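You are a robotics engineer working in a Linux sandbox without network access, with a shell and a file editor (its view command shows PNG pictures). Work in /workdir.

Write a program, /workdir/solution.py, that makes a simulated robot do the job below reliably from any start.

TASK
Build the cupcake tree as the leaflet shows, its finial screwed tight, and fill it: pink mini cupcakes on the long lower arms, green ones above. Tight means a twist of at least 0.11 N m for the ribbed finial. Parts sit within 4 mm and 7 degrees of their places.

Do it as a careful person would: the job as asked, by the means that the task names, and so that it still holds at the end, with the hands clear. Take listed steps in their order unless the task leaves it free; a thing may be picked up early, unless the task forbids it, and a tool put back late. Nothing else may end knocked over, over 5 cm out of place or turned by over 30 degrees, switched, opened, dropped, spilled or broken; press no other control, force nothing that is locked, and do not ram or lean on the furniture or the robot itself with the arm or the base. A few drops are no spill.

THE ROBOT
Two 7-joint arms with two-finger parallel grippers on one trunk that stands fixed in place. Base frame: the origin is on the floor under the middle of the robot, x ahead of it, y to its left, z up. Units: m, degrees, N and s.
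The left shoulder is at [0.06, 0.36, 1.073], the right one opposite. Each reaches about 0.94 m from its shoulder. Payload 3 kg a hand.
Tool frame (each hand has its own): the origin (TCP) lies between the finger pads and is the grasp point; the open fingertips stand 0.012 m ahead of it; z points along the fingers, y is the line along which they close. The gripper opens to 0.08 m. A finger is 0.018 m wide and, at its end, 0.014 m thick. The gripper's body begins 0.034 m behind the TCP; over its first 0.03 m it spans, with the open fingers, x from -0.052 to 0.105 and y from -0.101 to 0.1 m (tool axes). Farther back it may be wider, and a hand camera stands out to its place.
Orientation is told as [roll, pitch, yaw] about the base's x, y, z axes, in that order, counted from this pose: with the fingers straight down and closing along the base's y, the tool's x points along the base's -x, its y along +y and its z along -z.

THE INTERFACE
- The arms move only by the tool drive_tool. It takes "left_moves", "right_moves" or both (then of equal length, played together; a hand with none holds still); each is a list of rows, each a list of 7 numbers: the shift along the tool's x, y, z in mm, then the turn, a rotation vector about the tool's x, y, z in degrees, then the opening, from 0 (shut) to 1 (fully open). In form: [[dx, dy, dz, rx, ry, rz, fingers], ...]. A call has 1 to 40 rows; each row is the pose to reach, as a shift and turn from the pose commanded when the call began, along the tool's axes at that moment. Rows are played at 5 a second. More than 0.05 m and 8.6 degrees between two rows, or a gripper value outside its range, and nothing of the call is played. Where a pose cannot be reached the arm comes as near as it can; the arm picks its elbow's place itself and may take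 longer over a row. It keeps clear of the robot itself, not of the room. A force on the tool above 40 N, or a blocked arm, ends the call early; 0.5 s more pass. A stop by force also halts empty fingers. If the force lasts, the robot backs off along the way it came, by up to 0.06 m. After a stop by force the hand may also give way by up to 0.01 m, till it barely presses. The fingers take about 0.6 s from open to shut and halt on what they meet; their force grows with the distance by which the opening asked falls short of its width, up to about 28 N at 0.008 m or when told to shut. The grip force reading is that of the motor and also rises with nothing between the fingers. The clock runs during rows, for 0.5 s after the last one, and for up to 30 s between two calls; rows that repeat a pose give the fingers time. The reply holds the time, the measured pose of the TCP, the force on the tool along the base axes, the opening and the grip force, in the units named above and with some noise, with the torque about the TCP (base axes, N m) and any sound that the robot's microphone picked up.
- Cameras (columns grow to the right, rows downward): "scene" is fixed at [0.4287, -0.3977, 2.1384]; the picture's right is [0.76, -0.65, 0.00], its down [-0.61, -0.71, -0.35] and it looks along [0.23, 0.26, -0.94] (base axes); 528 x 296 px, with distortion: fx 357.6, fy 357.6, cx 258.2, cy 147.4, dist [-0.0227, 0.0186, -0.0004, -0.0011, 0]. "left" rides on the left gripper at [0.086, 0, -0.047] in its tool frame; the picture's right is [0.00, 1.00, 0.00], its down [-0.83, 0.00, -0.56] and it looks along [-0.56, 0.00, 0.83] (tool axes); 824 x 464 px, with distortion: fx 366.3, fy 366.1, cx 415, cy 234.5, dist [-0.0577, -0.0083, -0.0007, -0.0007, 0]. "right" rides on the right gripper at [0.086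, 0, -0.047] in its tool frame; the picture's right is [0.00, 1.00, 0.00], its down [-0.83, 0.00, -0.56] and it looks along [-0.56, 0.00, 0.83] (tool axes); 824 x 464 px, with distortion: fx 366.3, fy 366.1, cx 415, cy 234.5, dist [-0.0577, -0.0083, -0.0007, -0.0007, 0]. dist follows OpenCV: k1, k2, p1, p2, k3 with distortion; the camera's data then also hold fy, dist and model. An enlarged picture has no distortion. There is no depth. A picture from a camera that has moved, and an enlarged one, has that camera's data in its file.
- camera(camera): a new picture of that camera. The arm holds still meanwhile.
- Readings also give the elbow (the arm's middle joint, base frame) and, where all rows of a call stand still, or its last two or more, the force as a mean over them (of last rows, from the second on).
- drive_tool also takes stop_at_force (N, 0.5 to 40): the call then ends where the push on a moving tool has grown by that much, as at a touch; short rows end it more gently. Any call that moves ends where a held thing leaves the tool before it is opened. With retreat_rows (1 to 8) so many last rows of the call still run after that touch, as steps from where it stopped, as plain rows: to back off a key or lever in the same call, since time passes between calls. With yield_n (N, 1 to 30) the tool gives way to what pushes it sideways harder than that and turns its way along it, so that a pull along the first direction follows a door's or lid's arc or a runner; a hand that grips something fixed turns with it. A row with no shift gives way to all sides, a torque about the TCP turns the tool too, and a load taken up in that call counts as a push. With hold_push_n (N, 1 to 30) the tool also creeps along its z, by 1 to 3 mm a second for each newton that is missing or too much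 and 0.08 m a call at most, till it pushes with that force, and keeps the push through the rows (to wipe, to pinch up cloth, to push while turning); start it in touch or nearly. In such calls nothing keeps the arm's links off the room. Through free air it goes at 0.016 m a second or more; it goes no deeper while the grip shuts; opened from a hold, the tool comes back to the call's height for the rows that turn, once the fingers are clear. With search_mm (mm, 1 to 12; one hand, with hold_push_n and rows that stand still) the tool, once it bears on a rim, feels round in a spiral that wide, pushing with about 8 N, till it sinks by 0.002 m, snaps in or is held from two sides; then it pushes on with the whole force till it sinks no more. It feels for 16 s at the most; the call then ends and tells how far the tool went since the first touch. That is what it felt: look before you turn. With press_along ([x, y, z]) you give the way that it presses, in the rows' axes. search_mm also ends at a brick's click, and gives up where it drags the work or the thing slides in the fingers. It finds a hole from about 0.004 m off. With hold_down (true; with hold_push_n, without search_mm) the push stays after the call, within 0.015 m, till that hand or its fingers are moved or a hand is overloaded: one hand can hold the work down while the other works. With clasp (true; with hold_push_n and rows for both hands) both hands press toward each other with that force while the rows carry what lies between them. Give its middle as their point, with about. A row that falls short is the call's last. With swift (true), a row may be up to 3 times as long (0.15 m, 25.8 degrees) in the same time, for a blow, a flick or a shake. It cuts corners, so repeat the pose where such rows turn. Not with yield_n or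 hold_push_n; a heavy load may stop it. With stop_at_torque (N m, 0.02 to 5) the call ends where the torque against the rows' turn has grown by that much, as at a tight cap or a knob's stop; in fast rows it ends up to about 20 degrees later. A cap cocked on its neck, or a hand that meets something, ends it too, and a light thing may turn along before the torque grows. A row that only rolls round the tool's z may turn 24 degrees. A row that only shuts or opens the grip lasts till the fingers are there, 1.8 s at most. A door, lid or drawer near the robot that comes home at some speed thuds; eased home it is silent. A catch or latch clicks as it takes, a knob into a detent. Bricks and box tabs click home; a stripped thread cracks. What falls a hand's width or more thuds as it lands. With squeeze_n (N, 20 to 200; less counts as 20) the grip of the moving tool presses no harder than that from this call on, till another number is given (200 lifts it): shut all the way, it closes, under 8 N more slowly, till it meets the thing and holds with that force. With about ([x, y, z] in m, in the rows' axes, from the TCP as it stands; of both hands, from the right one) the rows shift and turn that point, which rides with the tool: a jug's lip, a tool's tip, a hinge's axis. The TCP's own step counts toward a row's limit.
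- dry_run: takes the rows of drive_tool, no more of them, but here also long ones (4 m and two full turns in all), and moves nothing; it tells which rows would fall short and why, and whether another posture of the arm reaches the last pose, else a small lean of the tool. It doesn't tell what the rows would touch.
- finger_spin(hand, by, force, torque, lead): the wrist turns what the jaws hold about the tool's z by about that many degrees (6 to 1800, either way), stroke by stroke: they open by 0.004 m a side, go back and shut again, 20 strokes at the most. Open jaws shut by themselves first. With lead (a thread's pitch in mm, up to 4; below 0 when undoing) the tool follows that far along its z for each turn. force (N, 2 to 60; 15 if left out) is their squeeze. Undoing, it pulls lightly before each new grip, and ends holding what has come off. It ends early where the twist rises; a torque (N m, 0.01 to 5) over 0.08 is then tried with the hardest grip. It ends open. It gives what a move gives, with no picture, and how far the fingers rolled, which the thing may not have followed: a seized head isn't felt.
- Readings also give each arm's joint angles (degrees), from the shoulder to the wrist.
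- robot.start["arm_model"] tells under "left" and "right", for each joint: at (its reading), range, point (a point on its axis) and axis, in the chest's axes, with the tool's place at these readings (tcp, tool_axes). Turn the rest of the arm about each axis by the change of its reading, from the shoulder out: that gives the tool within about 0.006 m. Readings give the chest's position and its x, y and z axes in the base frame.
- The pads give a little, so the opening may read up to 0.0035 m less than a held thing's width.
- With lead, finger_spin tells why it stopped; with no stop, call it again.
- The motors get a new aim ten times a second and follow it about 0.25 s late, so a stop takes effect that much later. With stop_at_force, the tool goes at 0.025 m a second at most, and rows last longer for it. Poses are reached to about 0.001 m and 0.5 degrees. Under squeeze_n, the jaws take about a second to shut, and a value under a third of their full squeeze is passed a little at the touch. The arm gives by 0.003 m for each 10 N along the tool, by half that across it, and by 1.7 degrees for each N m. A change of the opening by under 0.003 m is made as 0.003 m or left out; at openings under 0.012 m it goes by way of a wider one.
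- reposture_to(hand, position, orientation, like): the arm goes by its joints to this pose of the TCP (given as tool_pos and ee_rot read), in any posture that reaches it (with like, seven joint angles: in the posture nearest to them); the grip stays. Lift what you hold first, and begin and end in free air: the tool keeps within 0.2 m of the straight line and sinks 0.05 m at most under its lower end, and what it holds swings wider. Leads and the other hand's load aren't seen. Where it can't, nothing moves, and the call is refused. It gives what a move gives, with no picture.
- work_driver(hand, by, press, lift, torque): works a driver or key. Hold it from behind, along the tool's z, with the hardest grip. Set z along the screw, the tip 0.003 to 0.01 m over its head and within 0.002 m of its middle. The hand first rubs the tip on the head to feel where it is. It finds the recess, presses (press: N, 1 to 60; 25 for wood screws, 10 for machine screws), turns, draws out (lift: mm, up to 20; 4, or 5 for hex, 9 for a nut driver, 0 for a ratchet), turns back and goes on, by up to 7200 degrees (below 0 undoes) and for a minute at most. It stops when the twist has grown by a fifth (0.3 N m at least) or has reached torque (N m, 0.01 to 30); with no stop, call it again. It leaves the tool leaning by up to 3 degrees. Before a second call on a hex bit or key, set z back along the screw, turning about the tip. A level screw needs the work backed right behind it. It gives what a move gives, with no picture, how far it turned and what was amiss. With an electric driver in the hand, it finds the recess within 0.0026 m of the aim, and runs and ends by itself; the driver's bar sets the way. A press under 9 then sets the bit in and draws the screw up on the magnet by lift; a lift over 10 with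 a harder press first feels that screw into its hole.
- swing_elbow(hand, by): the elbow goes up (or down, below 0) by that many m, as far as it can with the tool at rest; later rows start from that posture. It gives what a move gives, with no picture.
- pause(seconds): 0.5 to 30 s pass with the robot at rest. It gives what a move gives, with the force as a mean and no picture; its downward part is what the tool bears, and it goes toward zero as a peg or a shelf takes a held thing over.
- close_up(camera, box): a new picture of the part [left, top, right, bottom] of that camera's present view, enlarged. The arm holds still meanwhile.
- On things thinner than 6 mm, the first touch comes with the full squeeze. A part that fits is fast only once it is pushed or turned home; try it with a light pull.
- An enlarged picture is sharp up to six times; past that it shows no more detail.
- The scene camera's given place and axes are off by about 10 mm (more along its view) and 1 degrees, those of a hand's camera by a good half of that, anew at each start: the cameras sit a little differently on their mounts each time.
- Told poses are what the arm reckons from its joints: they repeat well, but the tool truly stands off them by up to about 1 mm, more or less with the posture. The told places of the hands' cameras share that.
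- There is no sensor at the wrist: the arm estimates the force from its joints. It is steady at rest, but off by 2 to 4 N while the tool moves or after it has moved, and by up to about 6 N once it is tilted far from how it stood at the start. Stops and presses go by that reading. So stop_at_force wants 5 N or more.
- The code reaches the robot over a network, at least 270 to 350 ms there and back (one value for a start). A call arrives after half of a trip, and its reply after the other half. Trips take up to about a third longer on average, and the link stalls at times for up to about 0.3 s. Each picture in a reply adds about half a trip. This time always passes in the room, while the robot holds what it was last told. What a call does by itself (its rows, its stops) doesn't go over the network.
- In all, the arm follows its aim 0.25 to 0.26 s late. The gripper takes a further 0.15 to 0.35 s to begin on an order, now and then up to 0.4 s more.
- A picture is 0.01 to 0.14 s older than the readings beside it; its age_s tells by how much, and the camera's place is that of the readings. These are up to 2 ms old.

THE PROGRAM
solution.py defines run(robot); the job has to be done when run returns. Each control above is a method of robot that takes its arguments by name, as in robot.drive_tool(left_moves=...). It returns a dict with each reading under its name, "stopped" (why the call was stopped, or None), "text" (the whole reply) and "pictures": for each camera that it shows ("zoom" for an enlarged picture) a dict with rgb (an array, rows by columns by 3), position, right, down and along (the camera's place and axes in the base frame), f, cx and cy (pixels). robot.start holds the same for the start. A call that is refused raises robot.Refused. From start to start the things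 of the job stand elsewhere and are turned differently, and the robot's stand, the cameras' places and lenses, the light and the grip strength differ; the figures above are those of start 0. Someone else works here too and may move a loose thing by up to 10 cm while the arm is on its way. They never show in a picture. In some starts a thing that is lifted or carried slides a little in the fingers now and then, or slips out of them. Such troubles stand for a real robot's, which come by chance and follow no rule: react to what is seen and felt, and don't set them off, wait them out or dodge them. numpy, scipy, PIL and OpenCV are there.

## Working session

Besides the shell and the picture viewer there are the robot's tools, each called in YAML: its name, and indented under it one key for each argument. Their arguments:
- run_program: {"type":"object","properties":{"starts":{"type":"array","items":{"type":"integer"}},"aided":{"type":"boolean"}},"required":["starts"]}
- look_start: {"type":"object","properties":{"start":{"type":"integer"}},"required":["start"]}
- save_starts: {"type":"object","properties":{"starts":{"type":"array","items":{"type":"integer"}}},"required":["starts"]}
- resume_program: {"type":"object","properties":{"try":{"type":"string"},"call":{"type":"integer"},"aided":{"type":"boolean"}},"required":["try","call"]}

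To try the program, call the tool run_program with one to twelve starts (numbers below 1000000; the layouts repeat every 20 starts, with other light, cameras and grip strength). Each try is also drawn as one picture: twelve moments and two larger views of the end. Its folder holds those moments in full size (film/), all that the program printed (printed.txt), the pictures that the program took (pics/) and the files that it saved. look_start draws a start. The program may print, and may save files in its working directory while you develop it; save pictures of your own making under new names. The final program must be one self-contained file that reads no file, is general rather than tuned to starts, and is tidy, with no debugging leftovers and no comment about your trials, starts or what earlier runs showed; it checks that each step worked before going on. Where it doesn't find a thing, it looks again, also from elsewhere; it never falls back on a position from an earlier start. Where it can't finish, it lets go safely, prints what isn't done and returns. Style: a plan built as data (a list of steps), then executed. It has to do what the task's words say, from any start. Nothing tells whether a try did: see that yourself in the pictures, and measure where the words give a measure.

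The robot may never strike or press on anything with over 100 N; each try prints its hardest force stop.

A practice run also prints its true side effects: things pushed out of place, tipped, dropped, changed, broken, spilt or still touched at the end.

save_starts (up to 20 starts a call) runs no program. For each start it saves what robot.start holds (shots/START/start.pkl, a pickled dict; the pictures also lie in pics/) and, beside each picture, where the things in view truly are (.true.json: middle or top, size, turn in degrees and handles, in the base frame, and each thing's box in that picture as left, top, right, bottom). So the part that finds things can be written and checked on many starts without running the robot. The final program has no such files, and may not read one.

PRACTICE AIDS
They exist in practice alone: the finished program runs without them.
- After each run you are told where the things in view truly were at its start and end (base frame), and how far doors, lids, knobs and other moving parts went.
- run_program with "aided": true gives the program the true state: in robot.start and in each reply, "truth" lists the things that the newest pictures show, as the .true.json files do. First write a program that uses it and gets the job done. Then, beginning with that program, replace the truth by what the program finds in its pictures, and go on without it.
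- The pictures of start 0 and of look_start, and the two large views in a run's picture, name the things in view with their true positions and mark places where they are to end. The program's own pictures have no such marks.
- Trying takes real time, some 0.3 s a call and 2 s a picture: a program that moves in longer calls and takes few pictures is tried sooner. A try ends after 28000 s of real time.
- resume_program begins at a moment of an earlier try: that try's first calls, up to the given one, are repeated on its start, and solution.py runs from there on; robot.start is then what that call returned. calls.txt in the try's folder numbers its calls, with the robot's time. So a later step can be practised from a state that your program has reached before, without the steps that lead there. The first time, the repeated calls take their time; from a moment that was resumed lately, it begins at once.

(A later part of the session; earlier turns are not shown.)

```bash
cd /workdir; cat src/a_shapes.py src/b_vision.py
```

```text
"""Builds the cupcake tree, screws its finial tight and fills it with cupcakes.

Parts are found by fitting their edges and colours to the pictures of the hand cameras, which are
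calibrated first. Hands, grips and routes are chosen for reach and clearance. PLAN lists the steps.

Poses are 4x4 matrices in the base frame. A hand's frame has its origin at the TCP, z from the
fingers up to the wrist, y along the jaws' travel and the camera on the side of -x.
"""
from copy import copy
from dataclasses import dataclass
from itertools import dropwhile, permutations, product
from typing import NamedTuple

import cv2
import numpy as np
from numpy.linalg import inv, norm
from scipy.optimize import least_squares
from scipy.spatial import ConvexHull, cKDTree
from scipy.spatial.transform import Rotation

MM, DEGREE = 0.001, np.pi / 180
UP = np.array([0.0, 0.0, 1.0])


class Trouble(Exception):
    """Something did not turn out as planned."""


class Missing(Trouble):
    def __init__(self, part):
        super().__init__(f"a {part.kind.name} is not where it should be")
        self.part = part


# ---------------------------------------------------------------- poses

def frame(x=0.0, y=0.0, z=0.0, yaw=0.0, pitch=0.0):
    c, s, cp, sp = (f(a * DEGREE) for a in (yaw, pitch) for f in (np.cos, np.sin))
    return np.array([[c * cp, -s, c * sp, x], [s * cp, c, s * sp, y], [-sp, 0, cp, z], [0, 0, 0, 1]])


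def motion(steps):
    """The poses for rows of a shift and a rotation vector."""
    steps = np.asarray(steps, float)
    poses = np.zeros(steps.shape[:-1] + (4, 4))
    poses[..., :3, :3] = Rotation.from_rotvec(steps[..., 3:]).as_matrix()
    poses[..., :3, 3], poses[..., 3, 3] = steps[..., :3], 1
    return poses


def step_of(pose):
    return np.r_[pose[:3, 3], Rotation.from_matrix(pose[:3, :3]).as_rotvec()]


def spread(x, y, z, roll, pitch, yaw):
    """How far a pose may be off, from mm and degrees."""
    return np.array([x * MM, y * MM, z * MM, roll * DEGREE, pitch * DEGREE, yaw * DEGREE])


def turned(pose, vectors):
    return vectors @ np.swapaxes(pose[..., :3, :3], -1, -2)


def carried(pose, points):
    return turned(pose, points) + pose[..., None, :3, 3] if np.ndim(points) > 1 else (pose @ [*points, 1])[..., :3]


def raised(poses, heights):
    lift = np.zeros_like(poses)
    lift[..., 2, 3] = 1
    return poses + np.multiply.outer(heights, lift)


def heading(poses):
    return np.arctan2(-poses[..., 0, 1], poses[..., 1, 1]) / DEGREE


def gap(pose, other):
    """How far two poses are apart; a degree counts as a millimetre."""
    return norm(step_of(inv(pose) @ other) / spread(1, 1, 1, 1, 1, 1)) * MM


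def upright(pose, point=(0, 0, 0)):
    """The pose stood up straight about a point of it."""
    return frame(*carried(pose, point), yaw=heading(pose)) @ frame(*-np.array(point))


def wrapped(angle, period=360):
    return (angle + period / 2) % period - period / 2


def unit(vectors):
    return vectors / (norm(vectors, axis=-1, keepdims=True) + 1e-12)


# ---------------------------------------------------------------- the kit (shapes are given in mm)

# An edge point is a row: place, tangent, the normals of its two faces, and when it shows.
NEVER, OUTLINE, VALLEY, RIDGE = range(4)


def ring(radius, z, count=12, x=0, phase=0):
    angles = phase * DEGREE + np.linspace(0, 2 * np.pi, count, endpoint=False)
    return np.c_[x + radius * np.cos(angles), radius * np.sin(angles), np.full(count, z)]


def hexagon(width, z):
    return ring(width / np.sqrt(3), z, 6, phase=30)


def edge_rows(places, tangents, normal, other_normal, shows):
    columns = np.broadcast_arrays(places * MM, unit(tangents), unit(normal), unit(other_normal))
    return np.c_[np.hstack(columns), np.full(len(places), shows)]


def lathe(*profile, x=0):
    """The rings of a round body from its profile of (radius, height, shows), from the top down."""
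    rows = []
    for (r0, z0, _), (r, z, shows), (r1, z1, _) in zip(profile, profile[1:], profile[2:]):
        out = ring(1, 0, int(np.clip(3 * r, 16, 72)))
        rows.append(edge_rows(r * out + (x, 0, z), np.cross(UP, out), (z0 - z) * out + (r - r0) * UP,
                              (z - z1) * out + (r1 - r) * UP, shows))
    return np.vstack(rows)


def line(start, end, normal, other_normal, shows, spacing):
    shares = np.linspace(0.15, 0.85, max(3, int(norm(end - start) / spacing)))[:, None]
    return edge_rows(start + shares * (end - start), end - start, normal, other_normal, shows)


def solid(corners, shows, spacing):
    """The edges of the convex body with these corners."""
    hull = ConvexHull(corners)
    normals = hull.equations[:, :3]
    return np.vstack([line(*hull.points[np.delete(hull.simplices[i], k)], normals[i], normals[j], shows, spacing)
                      for i, neighbours in enumerate(hull.neighbors) for k, j in enumerate(neighbours)
                      if i < j and normals[i] @ normals[j] < 0.999])


def block(xs, ys, zs):
    return np.array([(x, y, z) for x in xs for y in ys for z in zs], float)


def hole(corners):
    return np.vstack([line(a, b, UP, UP, RIDGE, 1.6) for a, b in zip(corners, np.roll(corners, 1, axis=0))])


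def grips(point, yaws, pitches):
    return np.array([frame(*np.array(point) * MM, yaw, pitch) for pitch in pitches for yaw in yaws])


@dataclass(eq=False)
class Kind:
    name: str
    edges: np.ndarray
    colours: list       # (colour, whether it is there, points); the first is the one to look for
    mark: tuple         # the point that cameras aim at
    size: float         # the radius of a close-up
    symmetry: float     # the turn after which it fits its seat again
    grips: np.ndarray   # the hand's poses in the part's frame
    opening: float      # the jaws' width before gripping
    width: float        # and while they hold it
    rest: float = 0.0   # the origin's height over the mat, in the kit
    sunk: float = 0.0   # its lowest point that shows when it stands
    hover: float = 0.055  # the lift that frees it, and from where the hand sees it
    soft: bool = False
    more_grips: np.ndarray = None  # a wider choice, for a part that has fallen or been moved
    holder: tuple = None  # the radius and height of what it stands on in the kit
    tilts: tuple = ()   # how it may be pitched when it has fallen

    def __post_init__(self):
        self.mark = np.array(self.mark) * MM
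        self.colours = [(colour, there, np.vstack(points) * MM) for colour, there, *points in self.colours]
        _, chosen = np.unique(np.round(self.edges[:, :3] / 0.007), axis=0, return_index=True)
        self.hull = self.edges[chosen, :3]

    def tipped(self, pose):
        """Guesses and spans for a part that may have fallen, with its mark about where this pose has it."""
        standing = frame(*carried(pose, self.mark), heading(pose))
        return [(standing @ frame(pitch=tilt) @ frame(*-self.mark), spread(8, 8, 12, 12, 10, 8)) for tilt in self.tilts]

    def gripped(self, grip):
        """The kind as the camera sees it past the fingers that hold it."""
        def shows(points):
            x, y, z = carried(inv(grip), points[:, :3]).T
            return (x < -0.009) | (z < -0.014) | (abs(y) < self.width / 2 - 0.002)

        seen = copy(self)
        seen.edges, seen.sunk = self.edges[shows(self.edges)], -np.inf
        seen.edges[:, :2] *= SQUEEZED if self.soft else 1
        seen.colours = [(colour, there, points[shows(points)]) for colour, there, points in self.colours
                        if shows(points).any()]
        return seen


AXIS = (0, 0, NEVER)
POCKET_RADIUS, HUB_HEIGHT, CUP_FLOOR = 21, 80, 11.2
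SQUEEZED = 0.96  # how wide a soft part is between the jaws

FOOT = Kind(
    "foot",
    np.vstack([lathe((0, 40, NEVER), (19, 40, RIDGE), (19, 10, VALLEY), (75, 9, OUTLINE), (75, 0, OUTLINE), AXIS),
               hole(hexagon(16.6, 40))]),
    [("brass", True, ring(14, 40)), ("pale", True, ring(48, 10, 24), ring(68, 10, 24)),
     ("pale", False, ring(86, 5, 24))],
    mark=(0, 0, 40), size=0.03, symmetry=60, grips=grips((0, 0, 30), range(0, 360, 10), (0, -8, -14)),
    opening=0.06, width=0.037)

POST = Kind(
    "post",
    np.vstack([solid(np.vstack([hexagon(16, 34), hexagon(16, 185), hexagon(10, 192)]), RIDGE, 5),
               solid(np.vstack([hexagon(16, 0), hexagon(16, 20)]), OUTLINE, 2),
               lathe((0, 34, NEVER), (14, 34, RIDGE), (14, 28, OUTLINE), (0, 28, NEVER)),
               lathe((0, 208, NEVER), (3, 208, OUTLINE), (4, 206.5, OUTLINE), (4, 192, NEVER))]),
    [("brass", True, ring(12, 33)), ("brass", False, ring(22, 30)), ("pale", True, ring(18, 25)),
     ("brass", False, block([0], [0], range(50, 150, 10)))],
    mark=(0, 0, 30), size=0.2, symmetry=60, grips=grips((0, 0, 182), range(30, 390, 60), (0, -8, -15)),
    opening=0.036, width=0.016, rest=0.004, sunk=0.028, holder=(22, 28))

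POCKETS = [frame(yaw=yaw) @ frame(x=POCKET_RADIUS) for yaw in (0, 120, 240)]
HUB = Kind(
    "hub",
    np.vstack([lathe((0, 80, NEVER), (29, 80, RIDGE), (29, 54, NEVER), (13, 40, NEVER), (13, 0, NEVER), AXIS),
               hole(hexagon(16.6, 80))]
              + [hole(carried(pocket, ring(8.4 / np.sqrt(2), 80, 4, phase=45))) for pocket in POCKETS]),
    [("pale", True, ring(14, 80), ring(27, 80)), ("pale", False, ring(38, 80, 24))],
    mark=(0, 0, 80), size=0.036, symmetry=120, grips=grips((0, 0, 79), range(0, 360, 5), (0,)),
    opening=0.074, width=0.0565, holder=(7, 22))


def arm_kind(name, length, hold, leans, hover):
    """An arm: its origin is where the peg meets the bar, and the cup lies along x."""
    bar, peg = (solid(block((-4, end), (-4, 4), heights), OUTLINE, 2)
                for end, heights in ((length - 22, (0, 8)), (4, (-24, 0))))
    edges = np.vstack([
        lathe((0, CUP_FLOOR, NEVER), (17.5, CUP_FLOOR, VALLEY), (21.5, 20.3, RIDGE), (23.6, 20.3, RIDGE),
              (19.5, 8, NEVER), (0, 8, NEVER), x=length),
        bar[abs(bar[:, 3]) > 0.5], peg[abs(peg[:, 5]) > 0.5],
        *(line(*block([-3.8], (-3.8, 3.8), [z]), np.array([-1, 0, 0]), z * UP, RIDGE, 0.6) for z in (7.8, -23.8))])
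    along = range(2, length - 26, 3)
    colours = [("brass", True, ring(8, 15, x=length), ring(19, 19, x=length)),
               ("brass", False, ring(31, 20, x=length, phase=15)), ("brass", False, block((-15, -19, -23), [0], [6])),
               ("brass", True, block(along, [0], [6])), ("brass", True, block(along[:4], [0], [6])),
               ("brass", False, block(along[:5], (-11, 11), [6]))]
    return Kind(name, edges, colours, mark=(length, 0, 20.3), size=0.035, symmetry=360,
                grips=np.r_[grips(hold, [0], leans), grips(hold, [180], -np.array(leans))],
                more_grips=grips(np.subtract(hold, (0, 0, 2)), (0, 180), range(-35, 36, 5)),
                opening=0.018, width=0.0072, rest=0.03, hover=hover, tilts=(8, 22, 36, 50))


LONG_ARM = arm_kind("long arm", 90, (48, 0, 12.5), (0, 5), hover=0.055)
SHORT_ARM = arm_kind("short arm", 50, (13.5, 0, 14.5), (0, -10), hover=0.08)

FINIAL = Kind(
    "finial",
    lathe((0, 36.5, NEVER), (10, 36.5, RIDGE), (14.6, 30.5, RIDGE), (14.6, 16, OUTLINE), (9, 12, NEVER),
          (9, 8, NEVER), (13, 4.3, OUTLINE), (13, 0, OUTLINE), AXIS),
    [("brass", True, ring(5, 36), ring(11, 30), ring(9, 16)), ("brass", False, ring(24, 24))],
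    mark=(0, 0, 22), size=0.026, symmetry=15, grips=grips((0, 0, 27), range(0, 360, 15), (0,)),
    more_grips=grips((0, 0, 25), range(0, 360, 15), range(-30, 31, 10)), opening=0.046, width=0.028)


def cupcake_kind(colour):
    paper = solid(np.vstack([ring(22.6, 22.3, 36), ring(16.3, 0, 36)]), OUTLINE, 2)
    edges = np.vstack([lathe((0, 49, NEVER), (4, 49, NEVER), (8, 43, NEVER), (21, 23.5, VALLEY), (22.6, 23.5, NEVER),
                             (16.3, 0, OUTLINE), AXIS),
                       lathe(AXIS, (14, 39, NEVER), AXIS), paper[abs(paper[:, 5]) > 0.5]])
    colours = [(colour, True, ring(5, 42), ring(13, 31)), (colour, False, ring(26, 30))]
    return Kind(colour + " cupcake", edges, colours, mark=(0, 0, 24), size=0.032, symmetry=5,
                grips=grips((0, 0, 24.5), range(0, 360, 5), (0, 8, -8, 15)), opening=0.056, width=0.0425, soft=True,
                more_grips=grips((0, 0, 25.5), range(0, 360, 10), range(-24, 25, 8)))


PINK, GREEN = cupcake_kind("pink"), cupcake_kind("green")


class Step(NamedTuple):
    """Parts of one kind go onto the parts that an earlier step has placed."""
    name: str
    kind: Kind
    base: str           # the earlier step
    seats: list         # the parts' poses in the frame of each base
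    depth: float        # the way down from the first touch to the seat
    stop: float = 0.0   # where the hand stops on that way; from there the part slides or is screwed down
    screw: bool = False


POCKET_SEATS = [frame(yaw=yaw) @ frame(POCKET_RADIUS * MM, 0, HUB_HEIGHT * MM) for yaw in (0, 120, 240)]
PLAN = [
    Step("foot", FOOT, None, [frame()], depth=0.002),
    Step("post", POST, "foot", [frame(z=0.012)], depth=0.028),
    Step("lower hub", HUB, "post", [frame(z=0.034)], depth=0.174, stop=0.068),
    Step("long arms", LONG_ARM, "lower hub", POCKET_SEATS, depth=0.024),
    Step("upper hub", HUB, "lower hub", [frame(z=HUB_HEIGHT * MM, yaw=60)], depth=0.094),
    Step("short arms", SHORT_ARM, "upper hub", POCKET_SEATS, depth=0.024),
    Step("finial", FINIAL, "upper hub", [frame(z=HUB_HEIGHT * MM)], depth=0.014, stop=0.01, screw=True),
    Step("pink cupcakes", PINK, "long arms", [frame(0.09, 0, CUP_FLOOR * MM)], depth=0.01),
    Step("green cupcakes", GREEN, "short arms", [frame(0.05, 0, CUP_FLOOR * MM)], depth=0.01),
]
KIT = {FOOT: 1, HUB: 2, PINK: 3, GREEN: 3, LONG_ARM: 3, SHORT_ARM: 3, POST: 1, FINIAL: 1}
THREAD_PITCH_MM, FINIAL_TORQUE = 1.25, 0.18
APPROACH = 0.012  # how far over its first touch a part is carried


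@dataclass(eq=False)
class Part:
    kind: Kind
    pose: np.ndarray
    seat: tuple = None   # (the step's name, the seat's number) once it is on the tree

    @property
    def mark(self):
        return carried(self.pose, self.kind.mark)

    @property
    def points(self):
        return carried(self.pose, self.kind.hull)

    def overlaps(self, other):
        return np.mean(cKDTree(other.points).query(self.points)[0] < 0.006) > 0.2


# ---------------------------------------------------------------- pictures

# Colours as (log red/green, log blue/green), counted from white.
MAT_TINT = np.array([-0.14, 0.15])
PALETTE = [("mat", *MAT_TINT), ("pale", 0.0, 0.0), ("pale", 0.04, -0.08), ("pink", 0.39, 0.11),
           ("green", -0.19, -0.46), ("wood", 0.13, -0.26), ("wood", 0.19, -0.36), ("paper", 0.32, -0.17),
           ("brass", 0.22, -0.62), ("brass", 0.08, -0.5), ("brass", 0.0, -0.36), ("brass", 0.4, -1.0)]
BLUR_STEP = 1.5


def tints(image):
    logs = np.log(image + 2)
    return logs[..., [0, 2]] - logs[..., [1]]


def white_of(picture):
    """The camera's colour cast, from the mat as the bluest thing in view."""
    tint = tints(cv2.blur(picture["rgb"].astype(np.float32), (7, 7))).reshape(-1, 2)
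    blueness = tint[:, 1] - tint[:, 0]
    return np.median(tint[blueness > np.quantile(blueness, 0.97) - 0.1], axis=0) - MAT_TINT


def told_pose(picture):
    pose = np.eye(4)
    pose[:3, :3] = Rotation.from_matrix(np.c_[picture["right"], picture["down"], picture["along"]]).as_matrix()
    pose[:3, 3] = picture["position"]
    return pose


class Lens:
    def __init__(self, picture, pose):
        self.pose = pose
        self.size = np.array(picture["rgb"].shape[1::-1])
        self.focal = np.array([picture["f"], picture.get("fy") or picture["f"]])
        self.middle = np.array([picture["cx"], picture["cy"]])
        self.dist = np.zeros(5) if picture.get("dist") is None else np.array(picture["dist"], float)

    def project(self, points):
        local = (points - self.pose[:3, 3]) @ self.pose[:3, :3]
        x, y = np.moveaxis(local[..., :2] / np.maximum(local[..., 2:], 0.005), -1, 0)
        k1, k2, p1, p2, k3 = self.dist
        r2 = np.minimum(x * x + y * y, 2.5)
        gain = 1 + r2 * (k1 + r2 * (k2 + r2 * k3)) + 2 * (p1 * y + p2 * x)
        return np.stack([x * gain + p2 * r2, y * gain + p1 * r2], -1) * self.focal + self.middle

    def on_plane(self, pixels, heights):
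        flat = (np.asarray(pixels, float) - self.middle) / self.focal
        flat = cv2.undistortPoints(flat[:, None], np.eye(3), self.dist)[:, 0]
        rays = turned(self.pose, np.c_[flat, np.ones(len(flat))])
        return self.pose[:3, 3] + rays * ((heights - self.pose[2, 3]) / np.minimum(rays[:, 2], -0.05))[:, None]

    def inside(self, pixels, border=3):
        return ((pixels > border) & (pixels < self.size - 1 - border)).all(-1)

    def scale(self, point):
        """Pixels to the metre at that point."""
        return self.focal[0] / max(0.02, (point - self.pose[:3, 3]) @ self.pose[:3, 2])

    def apart(self, pixels, point):
        """How far beside the point the pixels' rays pass."""
        return norm(pixels - self.project(point), axis=-1) / self.scale(point)


class Fit(NamedTuple):
    pose: np.ndarray
    edges: float    # the share of the edge points in view that lie on an edge of the picture
    colours: float  # how well the colours agree, from 0 to 1

    @property
    def good(self):
        return self.edges > 0.35 and self.colours > 0.5


class View(Lens):
    """A picture in which parts are searched for and measured."""

    def __init__(self, picture, fix, white):
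        self.told = told_pose(picture)
        super().__init__(picture, self.told @ fix)
        self.random = np.random.default_rng(0)
        self.image = cv2.GaussianBlur(picture["rgb"].astype(np.float32), (0, 0), 1.0)
        tint = tints(self.image) - white.astype(np.float32)
        nearest = np.argmin([(tint[..., 0] - red) ** 2 + (tint[..., 1] - blue) ** 2 for _, red, blue in PALETTE], 0)
        names = np.array([entry[0] for entry in PALETTE])
        self.masks = {name: (names == name)[nearest] for name in names}
        dx, dy = (cv2.Sobel(self.image, -1, *order) / 8 for order in ((1, 0), (0, 1)))
        tensor = np.dstack([(dx * dx - dy * dy).sum(2), 2 * (dx * dy).sum(2)])
        tensor /= (dx * dx + dy * dy).sum(2, keepdims=True) + 16
        self.tensors = [cv2.GaussianBlur(tensor, (0, 0), BLUR_STEP ** level) for level in range(8)]

    def at(self, image, pixels):
        columns, rows = np.moveaxis(np.clip(pixels + 0.5, 0, self.size - 1).astype(int), -1, 0)
        return image[rows, columns]

    def colour_scores(self, kind, poses):
        """For each of the kind's colours, the share of its points that agree."""
        scores = []
        for colour, there, points in kind.colours:
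            pixels = self.project(carried(poses, points))
            scores.append(np.where(self.inside(pixels), self.at(self.masks[colour], pixels) == there, 0.6).mean(-1))
        return 0.03 + 0.97 * np.array(scores)

    def showing(self, edges, pose):
        """The edge points that the camera can see."""
        sight = carried(inv(pose), self.pose[:3, 3]) - edges[:, :3]
        one, other = ((sight * edges[:, k:k + 3]).sum(1) > 0 for k in (6, 9))
        return edges[np.choose(edges[:, 12].astype(int), [one & ~one, one ^ other, one & other, one | other])]

    def trace(self, edges, poses):
        """Where the edge points fall in the picture, and the directions across them."""
        pixels = self.project(carried(poses, edges[:, :3]))
        along = unit(self.project(carried(poses, edges[:, :3] + 1e-4 * edges[:, 3:6])) - pixels)
        return pixels, along[..., ::-1] * (-1, 1)

    def edge_score(self, edges, poses, blur):
        pixels, across = self.trace(edges, poses)
        tensor = self.tensors[int(np.clip(np.log(blur) / np.log(BLUR_STEP), 0, len(self.tensors) - 1))]
        straight, slanted = np.moveaxis(self.at(tensor, pixels), -1, 0)
        x, y = np.moveaxis(across, -1, 0)
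        strength = straight * (x * x - y * y) + 2 * slanted * x * y
        return (np.sqrt(np.maximum(strength, 0)) * self.inside(pixels)).mean(-1)

    def nearest_edges(self, pixels, across, reach):
        """The strongest edge within reach across each point, and its strength."""
        offsets = np.arange(-reach - 2, reach + 3)
        lines = pixels[:, None] + across[:, None] * offsets[:, None]
        profile = np.mean([cv2.remap(self.image, (lines + side * across[:, None, ::-1] * (-1, 1)).astype(np.float32),
                                     None, cv2.INTER_LINEAR, borderMode=cv2.BORDER_REPLICATE)
                           for side in (-3, -1.5, 0, 1.5, 3)], axis=0)
        slope = norm(profile[:, 2:] - profile[:, :-2], axis=2) / 2
        before, here, after = slope[:, :-2], slope[:, 1:-1], slope[:, 2:]
        offsets = offsets[2:-2]
        peaks = here * (here >= before) * (here >= after)
        best = np.arange(len(pixels)), (peaks * np.exp(-2 * (offsets / reach) ** 2)).argmax(1)
        finer = 0.5 * (before - after)[best] / np.minimum((before + after - 2 * here)[best], -1e-6)
        strength = np.clip((peaks[best] - 1) / 3, 0, 1) * self.inside(pixels)
        return pixels + across * (offsets[best[1]] + np.clip(finer, -1, 1))[:, None], strength

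    def locate(self, kind, guess, span, pivot=None):
        """Fits a part that lies within span of the guess, as counted in the pivot's frame."""
        pivot = guess @ frame(*kind.mark) if pivot is None else pivot
        edges = kind.edges[kind.edges[:, 2] >= kind.sunk - 1e-6]
        scale = self.scale(carried(guess, kind.mark))

        def posed(shares):
            return pivot @ motion(shares * span) @ (inv(pivot) @ guess)

        coarse = self.showing(edges, guess)
        coarse = coarse[self.inside(self.project(carried(guess, coarse[:, :3])), -20)]
        if len(coarse) < 20:
            return Fit(guess, 0.0, 0.0)
        coarse = coarse[self.random.permutation(len(coarse))[:120]]
        trials = self.random.uniform(-1, 1, (1200, 6)) * self.random.uniform(0.2, 1.2, (1200, 1))
        for level in range(8):
            poses = posed(trials)
            scores = self.edge_score(coarse, poses, 0.2 * span[:3].max() * scale * 0.7 ** level)
            scores *= (0.5 + self.colour_scores(kind, poses).mean(0)) * (1 - 0.02 * (trials ** 2).sum(1))
            best = trials[np.argsort(-scores)[:40]]
            one, two, three = best[self.random.integers(len(best), size=(3, 400))]
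            trials = np.r_[best, one + 0.6 * (two - three) + self.random.normal(0, 0.12 * 0.6 ** level, one.shape)]

        shares = best[0]
        for reach in (8, 6, 4, 3):
            visible = self.showing(edges, posed(shares))
            pixels, across = self.trace(visible, posed(shares))
            targets, strength = self.nearest_edges(pixels, across, reach)

            def misfit(trial):
                return ((self.project(carried(posed(trial), visible[:, :3])) - targets) * across).sum(1)

            def cost(trial):
                errors = misfit(trial) / (reach / 4)
                return np.r_[strength * np.sign(errors) * np.sqrt(np.log1p(errors ** 2)), 3 * trial]

            shares = least_squares(cost, shares, max_nfev=10).x
        on_edge = strength @ (abs(misfit(shares)) < max(1.0, 0.25 * MM * scale)) / max(30, self.inside(pixels).sum())
        return Fit(posed(shares), on_edge, self.colour_scores(kind, posed(shares))[0])

    def best_fit(self, kind, attempts, pivot=None):
        """The fit for the first guess and span, unless a later one is clearly better."""
        best = self.locate(kind, *attempts[0], pivot)
        for guess, span in attempts[1:]:
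            if not best.good or best.edges < 0.8:
                fit = self.locate(kind, guess, span, pivot)
                if fit.good and (not best.good or fit.edges > best.edges + 0.1):
                    best = fit
        return best

    def search(self, kind, count, floor, floor_span, known=(), fallen=False):
        """Fits of about count parts that stand on the mat where no known part is seen."""
        colour, _, points = kind.colours[0]
        free = self.masks[colour].astype(np.uint8)
        for part in known:
            outline = np.clip(self.project(part.points), -2000, 2000).astype(np.int32)
            cv2.fillConvexPoly(free, cv2.convexHull(outline), 0)
        pixels = np.argwhere(free)[:, ::-1]
        if not len(pixels):
            return []
        number, key = 12000, points[0]
        heights = floor + kind.rest + key[2] + self.random.uniform(-floor_span, floor_span, number)
        places = self.on_plane(pixels[self.random.integers(len(pixels), size=number)], heights)
        poses = self.scattered(places, 0) @ frame(*-key)
        marks = self.project(carried(poses, kind.mark))
        scores = self.colour_scores(kind, poses).prod(0) * self.inside(marks, 20)
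        span = spread(7, 7, min(25, floor_span / MM), 0.5, 0.5, 8 if kind.symmetry == 360 else kind.symmetry / 2)
        fits = []
        for _ in range(count + 6):
            if scores.max() < 0.01 or len(fits) > count + 1:
                break
            spot = carried(poses[scores.argmax()], kind.mark)
            scores[self.apart(marks, spot) < 0.025] = 0
            guesses = self.scattered(np.tile(spot, (2500, 1)), 0.003) @ frame(*-kind.mark)
            agreement = self.colour_scores(kind, guesses).prod(0)
            if agreement.max() > 0.2:
                guess = guesses[agreement.argmax()]
                fit = self.best_fit(kind, [(guess, span)] + (kind.tipped(guess) if fallen else []))
                fit = fit._replace(colours=self.colour_scores(kind, fit.pose).prod() ** 0.4)
                fits += [fit] if fit.good else []
        return fits

    def scattered(self, places, scatter):
        """Upright poses about these places, turned at random."""
        steps = np.c_[places, np.zeros((len(places), 2)), self.random.uniform(-np.pi, np.pi, len(places))]
        steps[:, :2] += self.random.normal(0, scatter, (len(places), 2))
        return motion(steps)


def take_stock(views, floor, floor_span, known=()):
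    """The parts of the kit that the views show besides the known ones: standing, or else fallen."""
    def trust(fit, view, kind):
        mark = carried(fit.pose, kind.mark)
        return fit.edges * fit.colours ** 2 * view.scale(mark) / norm(view.pose[:3, 3] - mark)

    def lacking(kind):
        return KIT[kind] - sum(part.kind is kind for part in parts)

    parts = list(known)
    for fallen in (False, True):
        place = (floor - 0.012, 0.02) if fallen else (floor, floor_span)
        sightings = [(fit, view, kind) for kind in KIT if lacking(kind) and (kind.tilts or not fallen) for view in views
                     for fit in view.search(kind, lacking(kind), *place, parts, fallen)]
        for fit, view, kind in sorted(sightings, key=lambda sighting: -trust(*sighting)):
            part = Part(kind, fit.pose)
            if lacking(kind) and not any(view.apart(view.project(other.mark), part.mark) < 0.025
                                         or part.overlaps(other) for other in parts):
                parts.append(part)
    return parts[len(known):]


def adjust_camera(sightings, part):
    """From the told poses of a camera and the part's poses in it: its fix, the part's pose and the misfit."""
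    points = part.kind.hull[norm(part.kind.hull - part.kind.mark, axis=1) < 0.04]
    standing = upright(part.pose, part.kind.mark) @ frame(*part.kind.mark)

    def unpack(shares):
        return (motion(shares[:6] * spread(6, 6, 6, 0.6, 0.6, 0.6)),
                standing @ motion(shares[6:] * spread(20, 20, 20, 0.5, 0.5, 20)) @ frame(*-part.kind.mark))

    def misfit(shares):
        fix, pose = unpack(shares)
        pairs = [(carried(inv(told @ fix) @ pose, points), carried(seen, points)) for told, seen in sightings]
        return np.ravel([here[:, :2] * there[:, 2:] / here[:, 2:] - there[:, :2] for here, there in pairs])

    weight = 1 / (0.1 * MM * np.sqrt(len(points)))
    shares = least_squares(lambda trial: np.r_[weight * misfit(trial), trial], np.zeros(12)).x
    return *unpack(shares), np.sqrt(np.mean(misfit(shares) ** 2))
```

```bash
cd /workdir; cat src/c_hand.py src/d_room.py
```

```text
# ---------------------------------------------------------------- the hands

TOOL = np.diag([-1.0, 1, -1, 1])
CAMERA = frame(-0.0857, 0, 0.0476, pitch=-34.21) @ np.diag([1.0, 1, -1, 1])[:, [1, 0, 2, 3]]
FULL_OPENING, JAW_STEP, ROWS_PER_CALL = 0.08, 0.0028, 21
WRIST_HEIGHT, WRIST_OFFSET, WRIST_WIDTH, WRIST_RADIUS, STRETCH = 0.207, 0.088, 0.075, 0.055, 0.719
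ROLL_MIDDLE, ROLL_RANGE = -45, 156


class Hand:
    def __init__(self, robot, side):
        self.robot, self.side, self.readings = robot, side, robot.start
        self.sign = 1 if side == "left" else -1
        self.shoulder = np.array(robot.start["chest position"]) + (0.06, 0.36 * self.sign, 0)
        self.home = frame(*self.shoulder + (0.36, 0.09 * self.sign, 0))
        self.optics = robot.start["pictures"][side]
        self.aim = told_pose(self.optics) @ inv(CAMERA)
        self.bias = self.aim[:3, 3] - self.reading("tool_pos")
        self.opening = min(FULL_OPENING, self.width)
        self.fix = np.eye(4)  # from the camera's told pose to its true one
        self.white = white_of(self.optics)
        self.load = None      # the part between the jaws
        self.grip = None      # the hand's pose in that part's frame

    def reading(self, name):
        return np.array(self.readings[f"{self.side}_{name}"])

    @property
    def width(self):
        return float(self.reading("gripper_width"))

    @property
    def pose(self):
        pose = frame(*self.reading("tool_pos") + self.bias)
        pose[:3, :3] = Rotation.from_euler("xyz", self.reading("ee_rot"), degrees=True).as_matrix()
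        return pose

    def bearing(self, poses):
        return np.arctan2(poses[..., 1, 3] - self.shoulder[1], poses[..., 0, 3] - self.shoulder[0]) / DEGREE

    def roll(self, poses):
        """The last joint's angle from the middle of its range."""
        return wrapped(self.sign * (heading(poses) - self.bearing(poses)) - ROLL_MIDDLE)

    def wrist(self, poses):
        """The wrist's middle, and the direction along its axle to the side where the forearm joins it."""
        axis = poses[..., :3, 2]
        top = poses[..., :3, 3] + WRIST_HEIGHT * axis
        outward = (top - self.shoulder) * (1, 1, 0)
        outward = unit(outward - axis * (outward * axis).sum(-1, keepdims=True))
        return top - WRIST_OFFSET * outward, self.sign * np.cross(outward, axis)

    def stretch_left(self, poses):
        return STRETCH - norm(self.wrist(poses)[0] - self.shoulder, axis=-1)

    def wrist_gap(self, poses, cloud):
        middle, along = self.wrist(poses)
        return cKDTree(cloud).query([middle, middle + WRIST_WIDTH * along])[0].min(0) - WRIST_RADIUS

    def reach(self, poses):
        """How far the arm is from its limits; a degree of the wrist counts as a millimetre."""
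        return np.minimum(self.stretch_left(poses), (ROLL_RANGE - abs(self.roll(poses))) * MM)

    def drawn_in(self, pose):
        """The pose, moved toward the shoulder if it is out of reach."""
        inward = unit((self.shoulder - pose[:3, 3]) * (1, 1, 0))
        return frame(*inward * max(0.0, 1.1 * (0.008 - self.stretch_left(pose)))) @ pose

    def glide(self, start, end, stride):
        """The poses of a straight move that turns the way that the wrist can."""
        turn = self.sign * (self.roll(end) - self.roll(start)) + self.bearing(end) - self.bearing(start)
        shift = end[:3, 3] - start[:3, 3]
        lean, last_lean = (step_of(inv(upright(pose)) @ pose) for pose in (start, end))
        count = int(max(norm(shift) / stride, np.hypot(turn, norm(last_lean - lean) / DEGREE) / 7.8)) + 1
        return [frame(*start[:3, 3] + share * shift, heading(start) + share * turn)
                @ motion(lean + share * (last_lean - lean)) for share in np.arange(1, count + 1) / count]

    def drive(self, poses, **options):
        """Plays the poses as rows, and tells why the arm stopped early if it did."""
        for first in range(0, len(poses), ROWS_PER_CALL):
            batch = poses[first:first + ROWS_PER_CALL]
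            rows = [[*step_of(TOOL @ inv(self.aim) @ pose @ TOOL) / spread(1, 1, 1, 1, 1, 1),
                     self.opening / FULL_OPENING] for pose in batch]
            self.readings = self.robot.drive_tool(**{self.side + "_moves": np.array(rows).tolist()}, **options)
            if self.readings["stopped"]:
                self.aim = self.pose
                return self.readings["stopped"]
            self.aim = batch[-1]
        return None

    def follow(self, poses):
        stopped = self.drive(poses)
        if stopped or gap(self.pose, poses[-1]) > 0.012:
            self.aim = self.pose
            raise Trouble(f"the {self.side} hand did not get where it should: {stopped or 'out of reach'}")

    def go(self, pose, stride=0.02):
        self.follow(self.glide(self.aim, pose, stride))

    def settle(self, pose):
        """Goes to a pose close by, and takes out the error with which the arm follows."""
        for _ in range(3):
            self.aim = self.pose
            self.go(pose)
            if norm(self.pose[:2, 3] - pose[:2, 3]) < 0.5 * MM:
                break

    def feel(self, pose, force):
        """Moves slowly toward the pose, and tells whether it met something."""
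        stopped = self.drive(self.glide(self.aim, pose, 0.02), stop_at_force=force)
        if stopped and "left the tool" in stopped:
            raise Trouble(f"the {self.side} hand lost what it held")
        return bool(stopped)

    def set_jaws(self, width, rows=3):
        self.opening = width
        self.drive([self.aim] * rows)

    def pinch(self, width):
        """Closes lightly on a soft part.

        Jaws that halt short of the opening asked go on to squeeze hard. So they close to just clear of the
        part, and are then asked for a little less than their shortest step, which takes them past their aim.
        """
        self.set_jaws(width + JAW_STEP, rows=1)
        for share in (0.83, 0.92):
            if self.width > width + JAW_STEP / 2:
                self.set_jaws(self.width - share * JAW_STEP, rows=1)
        self.opening = self.width + 0.5 * MM

    def tighten(self):
        """Screws for some turns, and tells whether the twist rose to the finial's torque."""
        self.readings = self.robot.finger_spin(hand=self.side, by=1800, force=20, torque=FINIAL_TORQUE,
                                               lead=THREAD_PITCH_MM)
        self.aim, self.opening = self.pose, self.width
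        return "rose to the torque" in self.readings["text"]

    def view(self):
        return View(self.robot.camera(camera=self.side)["pictures"][self.side], self.fix, self.white)

    def close_up(self, point, radius):
        lens = Lens(self.optics, self.pose @ CAMERA @ self.fix)
        share = max(1 / 6, 2 * radius * lens.scale(point) / lens.size[1])
        if share > 0.8:
            return self.view()
        half = share * lens.size / 2
        middle = np.clip(lens.project(point), half, lens.size - half)
        box = np.round(np.r_[middle - half, middle + half]).astype(int).tolist()
        return View(self.robot.close_up(camera=self.side, box=box)["pictures"]["zoom"], self.fix, self.white)


# ---------------------------------------------------------------- room to move

# The hand as boxes in mm, from (x, |y|, z) to (x, |y|, z); the fingers' y counts from their pads.
BODY = np.array([[(-28, -103, 34), (28, 103, 150)], [(28, -20, 45), (54, 20, 90)],
                 [(-118, -20, 44), (-28, 20, 90)]]) * MM
NECK_RADIUS, NECK_START = 0.046, 0.09
FINGERS = np.array([[(-9, 0, -12), (9, 14, 12)], [(-11, 6, 15), (11, 27, 34)]]) * MM
BODY_CORNERS = np.vstack([block(*box.T) for box in BODY])
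FINGER_ALLOWANCE = 0.008  # the fingers may pass this much closer than the body
HOLDER_HEIGHT = 0.035     # of the racks and blocks on the mat
TIGHT, AMPLE = 0.004, 0.014
# Where the foot may go: the grid's spacing, how far, by which turns, and how reluctantly
SITE_SEARCHES = [(0.011, 0.046, range(-24, 25, 4), 0), (0.018, 0.15, range(-30, 30, 6), 2.5)]


def clearance(poses, opening, cloud, floor):
    """For each pose of a hand, its gap to the cloud of points and to the holders on the mat."""
    gaps = carried(poses, BODY_CORNERS)[..., 2].min(-1) - floor - HOLDER_HEIGHT
    low, high = poses[:, :3, 3].min(0), poses[:, :3, 3].max(0)
    cloud = cloud[((cloud > low - (0.16, 0.16, 0.035)) & (cloud < high + (0.16, 0.16, 1))).all(1)]
    if len(cloud):
        local = ((cloud - poses[:, None, :3, 3]) @ poses[:, :3, :3]).astype(np.float32).T
        local[1] = abs(local[1])
        beside, below = np.hypot(local[0], local[1]) - NECK_RADIUS, NECK_START - local[2]
        gaps = np.minimum(gaps, np.where(below > 0, np.hypot(np.maximum(beside, 0), below), beside).min(0))
        for boxes, allowance in ((BODY, 0), (FINGERS + (0, opening / 2, 0), FINGER_ALLOWANCE)):
            for first, last in boxes.astype(np.float32)[..., None, None]:
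                beyond = np.maximum(first - local, local - last)
                distance = np.sqrt((np.maximum(beyond, 0) ** 2).sum(0)) + np.minimum(beyond.max(0), 0)
                gaps = np.minimum(gaps, distance.min(0) + allowance)
    return gaps


class Move(NamedTuple):
    margin: float
    hand: Hand
    part: Part
    seat: int
    turn: np.ndarray  # to the like-shaped pose of the part that goes onto the seat
    grip: np.ndarray  # the hand's pose in that frame


class Room:
    """The mat's height and the parts, as far as they are known."""

    def __init__(self, floor=None, parts=()):
        self.floor, self.parts = floor, list(parts)
        self.holders = np.zeros((0, 3))

    def cloud(self, without=None):
        return np.vstack([self.holders] + [part.points for part in self.parts if part is not without])

    def lacking(self, kind):
        return KIT[kind] - sum(part.kind is kind for part in self.parts)

    def loose(self, kind):
        return [part for part in self.parts if part.kind is kind and not part.seat]

    def placed(self, name):
        return sorted((part for part in self.parts if part.seat and part.seat[0] == name), key=lambda part: part.seat)

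    def seats(self, step):
        """The step's seats, each as its base and its pose."""
        return [(base, base.pose @ seat) for base in self.placed(step.base) for seat in step.seats]

    def empty_seats(self, step):
        taken = [part.seat[1] for part in self.placed(step.name)]
        return [number for number in range(len(self.seats(step))) if number not in taken]

    def after(self, step):
        """The room as it will be after that step."""
        moved = self.loose(step.kind)[:len(self.seats(step))]
        return Room(self.floor, [part for part in self.parts if part not in moved]
                    + [Part(step.kind, pose, (step.name, number)) for number, (_, pose) in enumerate(self.seats(step))])

    def after_move(self, step, move):
        return Room(self.floor, [part for part in self.parts if part is not move.part]
                    + [Part(step.kind, self.seats(step)[move.seat][1], (step.name, move.seat))])

    def margin(self, hand, poses, without=None):
        cloud = self.cloud(without)
        return np.min([hand.reach(poses), hand.wrist_gap(poses, cloud),
                       clearance(poses, hand.opening, cloud, self.floor)], axis=0)

    def route(self, hand, end):
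        """The rows of the best way there: straight, or else up, across and down."""
        cloud, start = self.cloud(hand.load), hand.aim
        nearby = cKDTree(cloud) if hand.load else None
        options = [[start, end]] + [
            [start, *(hand.drawn_in(raised(pose, height - pose[2, 3])) for pose in (start, end)), end]
            for height in max(start[2, 3], end[2, 3]) + np.arange(0, 0.22, 0.03)]
        rated = []
        for corners in options:
            poses = np.array([start] + [pose for leg in zip(corners, corners[1:]) for pose in hand.glide(*leg, 0.015)])
            gaps = np.min([hand.reach(poses) + AMPLE, hand.wrist_gap(poses, cloud),
                           clearance(poses, hand.opening, cloud, self.floor or 0)], axis=0)
            if hand.load:
                points = carried(poses @ inv(hand.grip), hand.load.kind.hull)
                gaps = np.minimum(gaps, nearby.query(points, distance_upper_bound=0.03)[0].min(1) - 0.003)
            if gaps.min() >= min(0.001, gaps[0] - 0.002):
                rated.append((len(poses) + np.exp((0.016 - gaps) / 0.0025).sum(), corners))
        if not rated:
            raise Trouble(f"there is no free way for the {hand.side} hand")
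        _, corners = min(rated, key=lambda rating: rating[0])
        stride = 0.035 if hand.load else 0.045
        return [pose for leg in zip(corners, corners[1:]) for pose in (*hand.glide(*leg, stride), leg[1])]

    def viewpoints(self, hand, part, yaw):
        """Poses on several sides from which the hand sees the part well, the best first."""
        cloud, rated = self.cloud(part) - part.mark, []
        stands = [(pitch, ahead, height) for pitch in (0, -12, -24)
                  for ahead, height in ((0, 0.06), (0.01, 0.09), (0.03, 0.12), (0.05, 0.16), (0.08, 0.22))]
        for turn in (0, 25, -25, 50, -50, 90, -90, 135, -135, 180):
            poses = np.array([frame(*part.mark, yaw + turn, pitch) @ frame(-ahead, 0, height)
                              for pitch, ahead, height in stands])
            sights = unit((poses @ CAMERA)[:, :3, 3] - part.mark)
            along = sights @ cloud.T
            hidden = ((along > 0.015) & ((cloud ** 2).sum(1) - along ** 2 < 0.025 ** 2)).sum(1)
            costs = np.array(stands) @ (-0.004, 0, 1) + 0.001 * abs(turn) + 0.002 * hidden
            costs[self.margin(hand, poses) < 0.01] = np.inf
            rated.append((costs.min(), poses[costs.argmin()]))
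        return [pose for cost, pose in sorted(rated, key=lambda rating: rating[0]) if cost < np.inf]


class Ways:
    """The ways in which the hands can bring these parts to the empty seats of a step."""

    def __init__(self, room, hands, step, parts, grips, known_gaps=None):
        kind, cloud = step.kind, room.cloud()
        self.hands, self.parts, self.kind, self.grips = hands, parts, kind, grips
        self.seats = {number: room.seats(step)[number][1] for number in room.empty_seats(step)}
        self.leans = np.arcsin(grips[:, 2, 0]) / DEGREE
        self.picks, self.places, self.gaps = {}, {}, known_gaps or {}
        for part in parts:
            stages = part.pose @ raised(grips, np.linspace(0, kind.hover, 3))
            gaps = [clearance(poses, kind.opening, cloud, room.floor) for poses in stages]
            steepness = 0.0002 * np.maximum(np.arccos(stages[0, :, 2, 2].clip(-1, 1)) / DEGREE - 16, 0)
            for hand in hands:
                margins = np.min([*gaps, *hand.reach(stages), hand.wrist_gap(stages[0], cloud)], axis=0)
                self.picks[part, hand] = np.minimum(margins, AMPLE) - steepness
        for number, seat in self.seats.items():
            top = max(step.depth + APPROACH, step.stop + kind.hover)
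            stages = raised(seat @ grips, np.linspace(step.stop, top, 3))
            if number not in self.gaps:
                filled = np.r_[cloud, carried(raised(seat, step.stop), kind.hull)]
                self.gaps[number] = [clearance(poses, kind.opening, filled, room.floor) for poses in stages]
            for hand in hands:
                margins = np.min([*self.gaps[number], *hand.reach(stages)], axis=0)
                self.places[number, hand] = np.minimum(margins, AMPLE) - 0.0001 * abs(self.leans)

    def best(self, part, number):
        grips = self.grips
        turns = heading(grips)[:, None] - heading(grips)
        unlike = abs(wrapped(turns, self.kind.symmetry)) + abs(self.leans[:, None] - self.leans) > 0.1
        moves = []
        for hand in self.hands:
            before, after = (hand.roll(pose @ grips) for pose in (part.pose, self.seats[number]))
            margins = np.minimum(self.picks[part, hand][:, None], self.places[number, hand])
            margins -= unlike + 5e-6 * (abs(before[:, None] - after) + 2 * abs(after))
            pick, place = np.unravel_index(margins.argmax(), margins.shape)
            moves.append(Move(margins.max(), hand, part, number, frame(yaw=turns[pick, place]), grips[place]))
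        return max(moves, key=lambda move: move.margin)

    def share_out(self):
        """A move from the kit for each seat, the tightest first."""
        loose = [part for part in self.parts if not part.seat]
        table = {(part, number): self.best(part, number) for part in loose for number in self.seats}
        plans = [sorted((table[pair] for pair in zip(order, self.seats)), key=lambda move: move.margin)
                 for order in permutations(loose, len(self.seats))]
        return max(plans, key=lambda plan: [round(move.margin, 4) for move in plan])


def next_move(room, hands, step, grips):
    """The move to make next. It must not block those that follow.

    A cupcake that no hand can take straight to its seat is handed on by way of another seat.
    """
    def tightest(move):
        then = room.after_move(step, move)
        rest = Ways(then, hands, step, then.loose(step.kind), grips).share_out()
        return min(later.margin for later in [move] + rest)

    relays = room.placed(step.name) if step.kind.soft else []
    ways = Ways(room, hands, step, room.loose(step.kind) + relays, grips)
    plan = ways.share_out()
    if not step.kind.soft:
        return max(plan, key=tightest)
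    easy = [move for move in plan if move.margin > TIGHT]
    return easy[0] if easy else max(plan[:1] + [ways.best(part, plan[0].seat) for part in relays],
                                    key=lambda move: move.margin)


def choose_site(room, hands, foot):
    """Rehearses the plan with the foot shifted and turned a little, for the most room in all its steps.

    Gives the like-shaped pose of the foot from which the tree counts, and that pose at the best site.
    """
    known_gaps = {}

    def crowding(site, total, bound):
        rooms = [Room(room.floor, [part for part in room.parts if part is not foot] + [Part(FOOT, site, ("foot", 0))])]
        for step in PLAN[1:-1]:
            rooms.append(rooms[-1].after(step))
        for step, then in reversed(list(zip(PLAN[1:], rooms))):
            parts = [] if step.kind.soft else then.loose(step.kind)
            ways = Ways(then, hands, step, parts, step.kind.grips, known_gaps.get(step.name))
            known_gaps[step.name] = ways.gaps
            margins = ([move.margin for move in ways.share_out()] if parts else
                       [max(ways.places[number, hand].max() for hand in hands) for number in ways.seats])
            total += np.exp(-np.array(margins) / 0.003).sum()
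            if total > bound:
                break
        return total

    neighbours = cKDTree(room.cloud(foot)[:, :2])
    best = np.inf, None, None
    for spacing, radius, turns, penalty in SITE_SEARCHES:
        for shift in sorted(block(*[np.arange(-8, 9) * spacing] * 2, [0]), key=norm):
            cost = penalty + norm(shift)
            if norm(shift) > radius or (shift.any() and neighbours.query((foot.mark + shift)[:2])[0] < 0.09):
                continue
            for count, turn in product((0, 60), turns):
                if cost < best[0]:
                    start = foot.pose @ frame(yaw=count)
                    site = frame(*shift) @ start @ frame(yaw=turn)
                    best = min(best, (crowding(site, cost, best[0]), start, site), key=lambda option: option[0])
    return best[1:]
```

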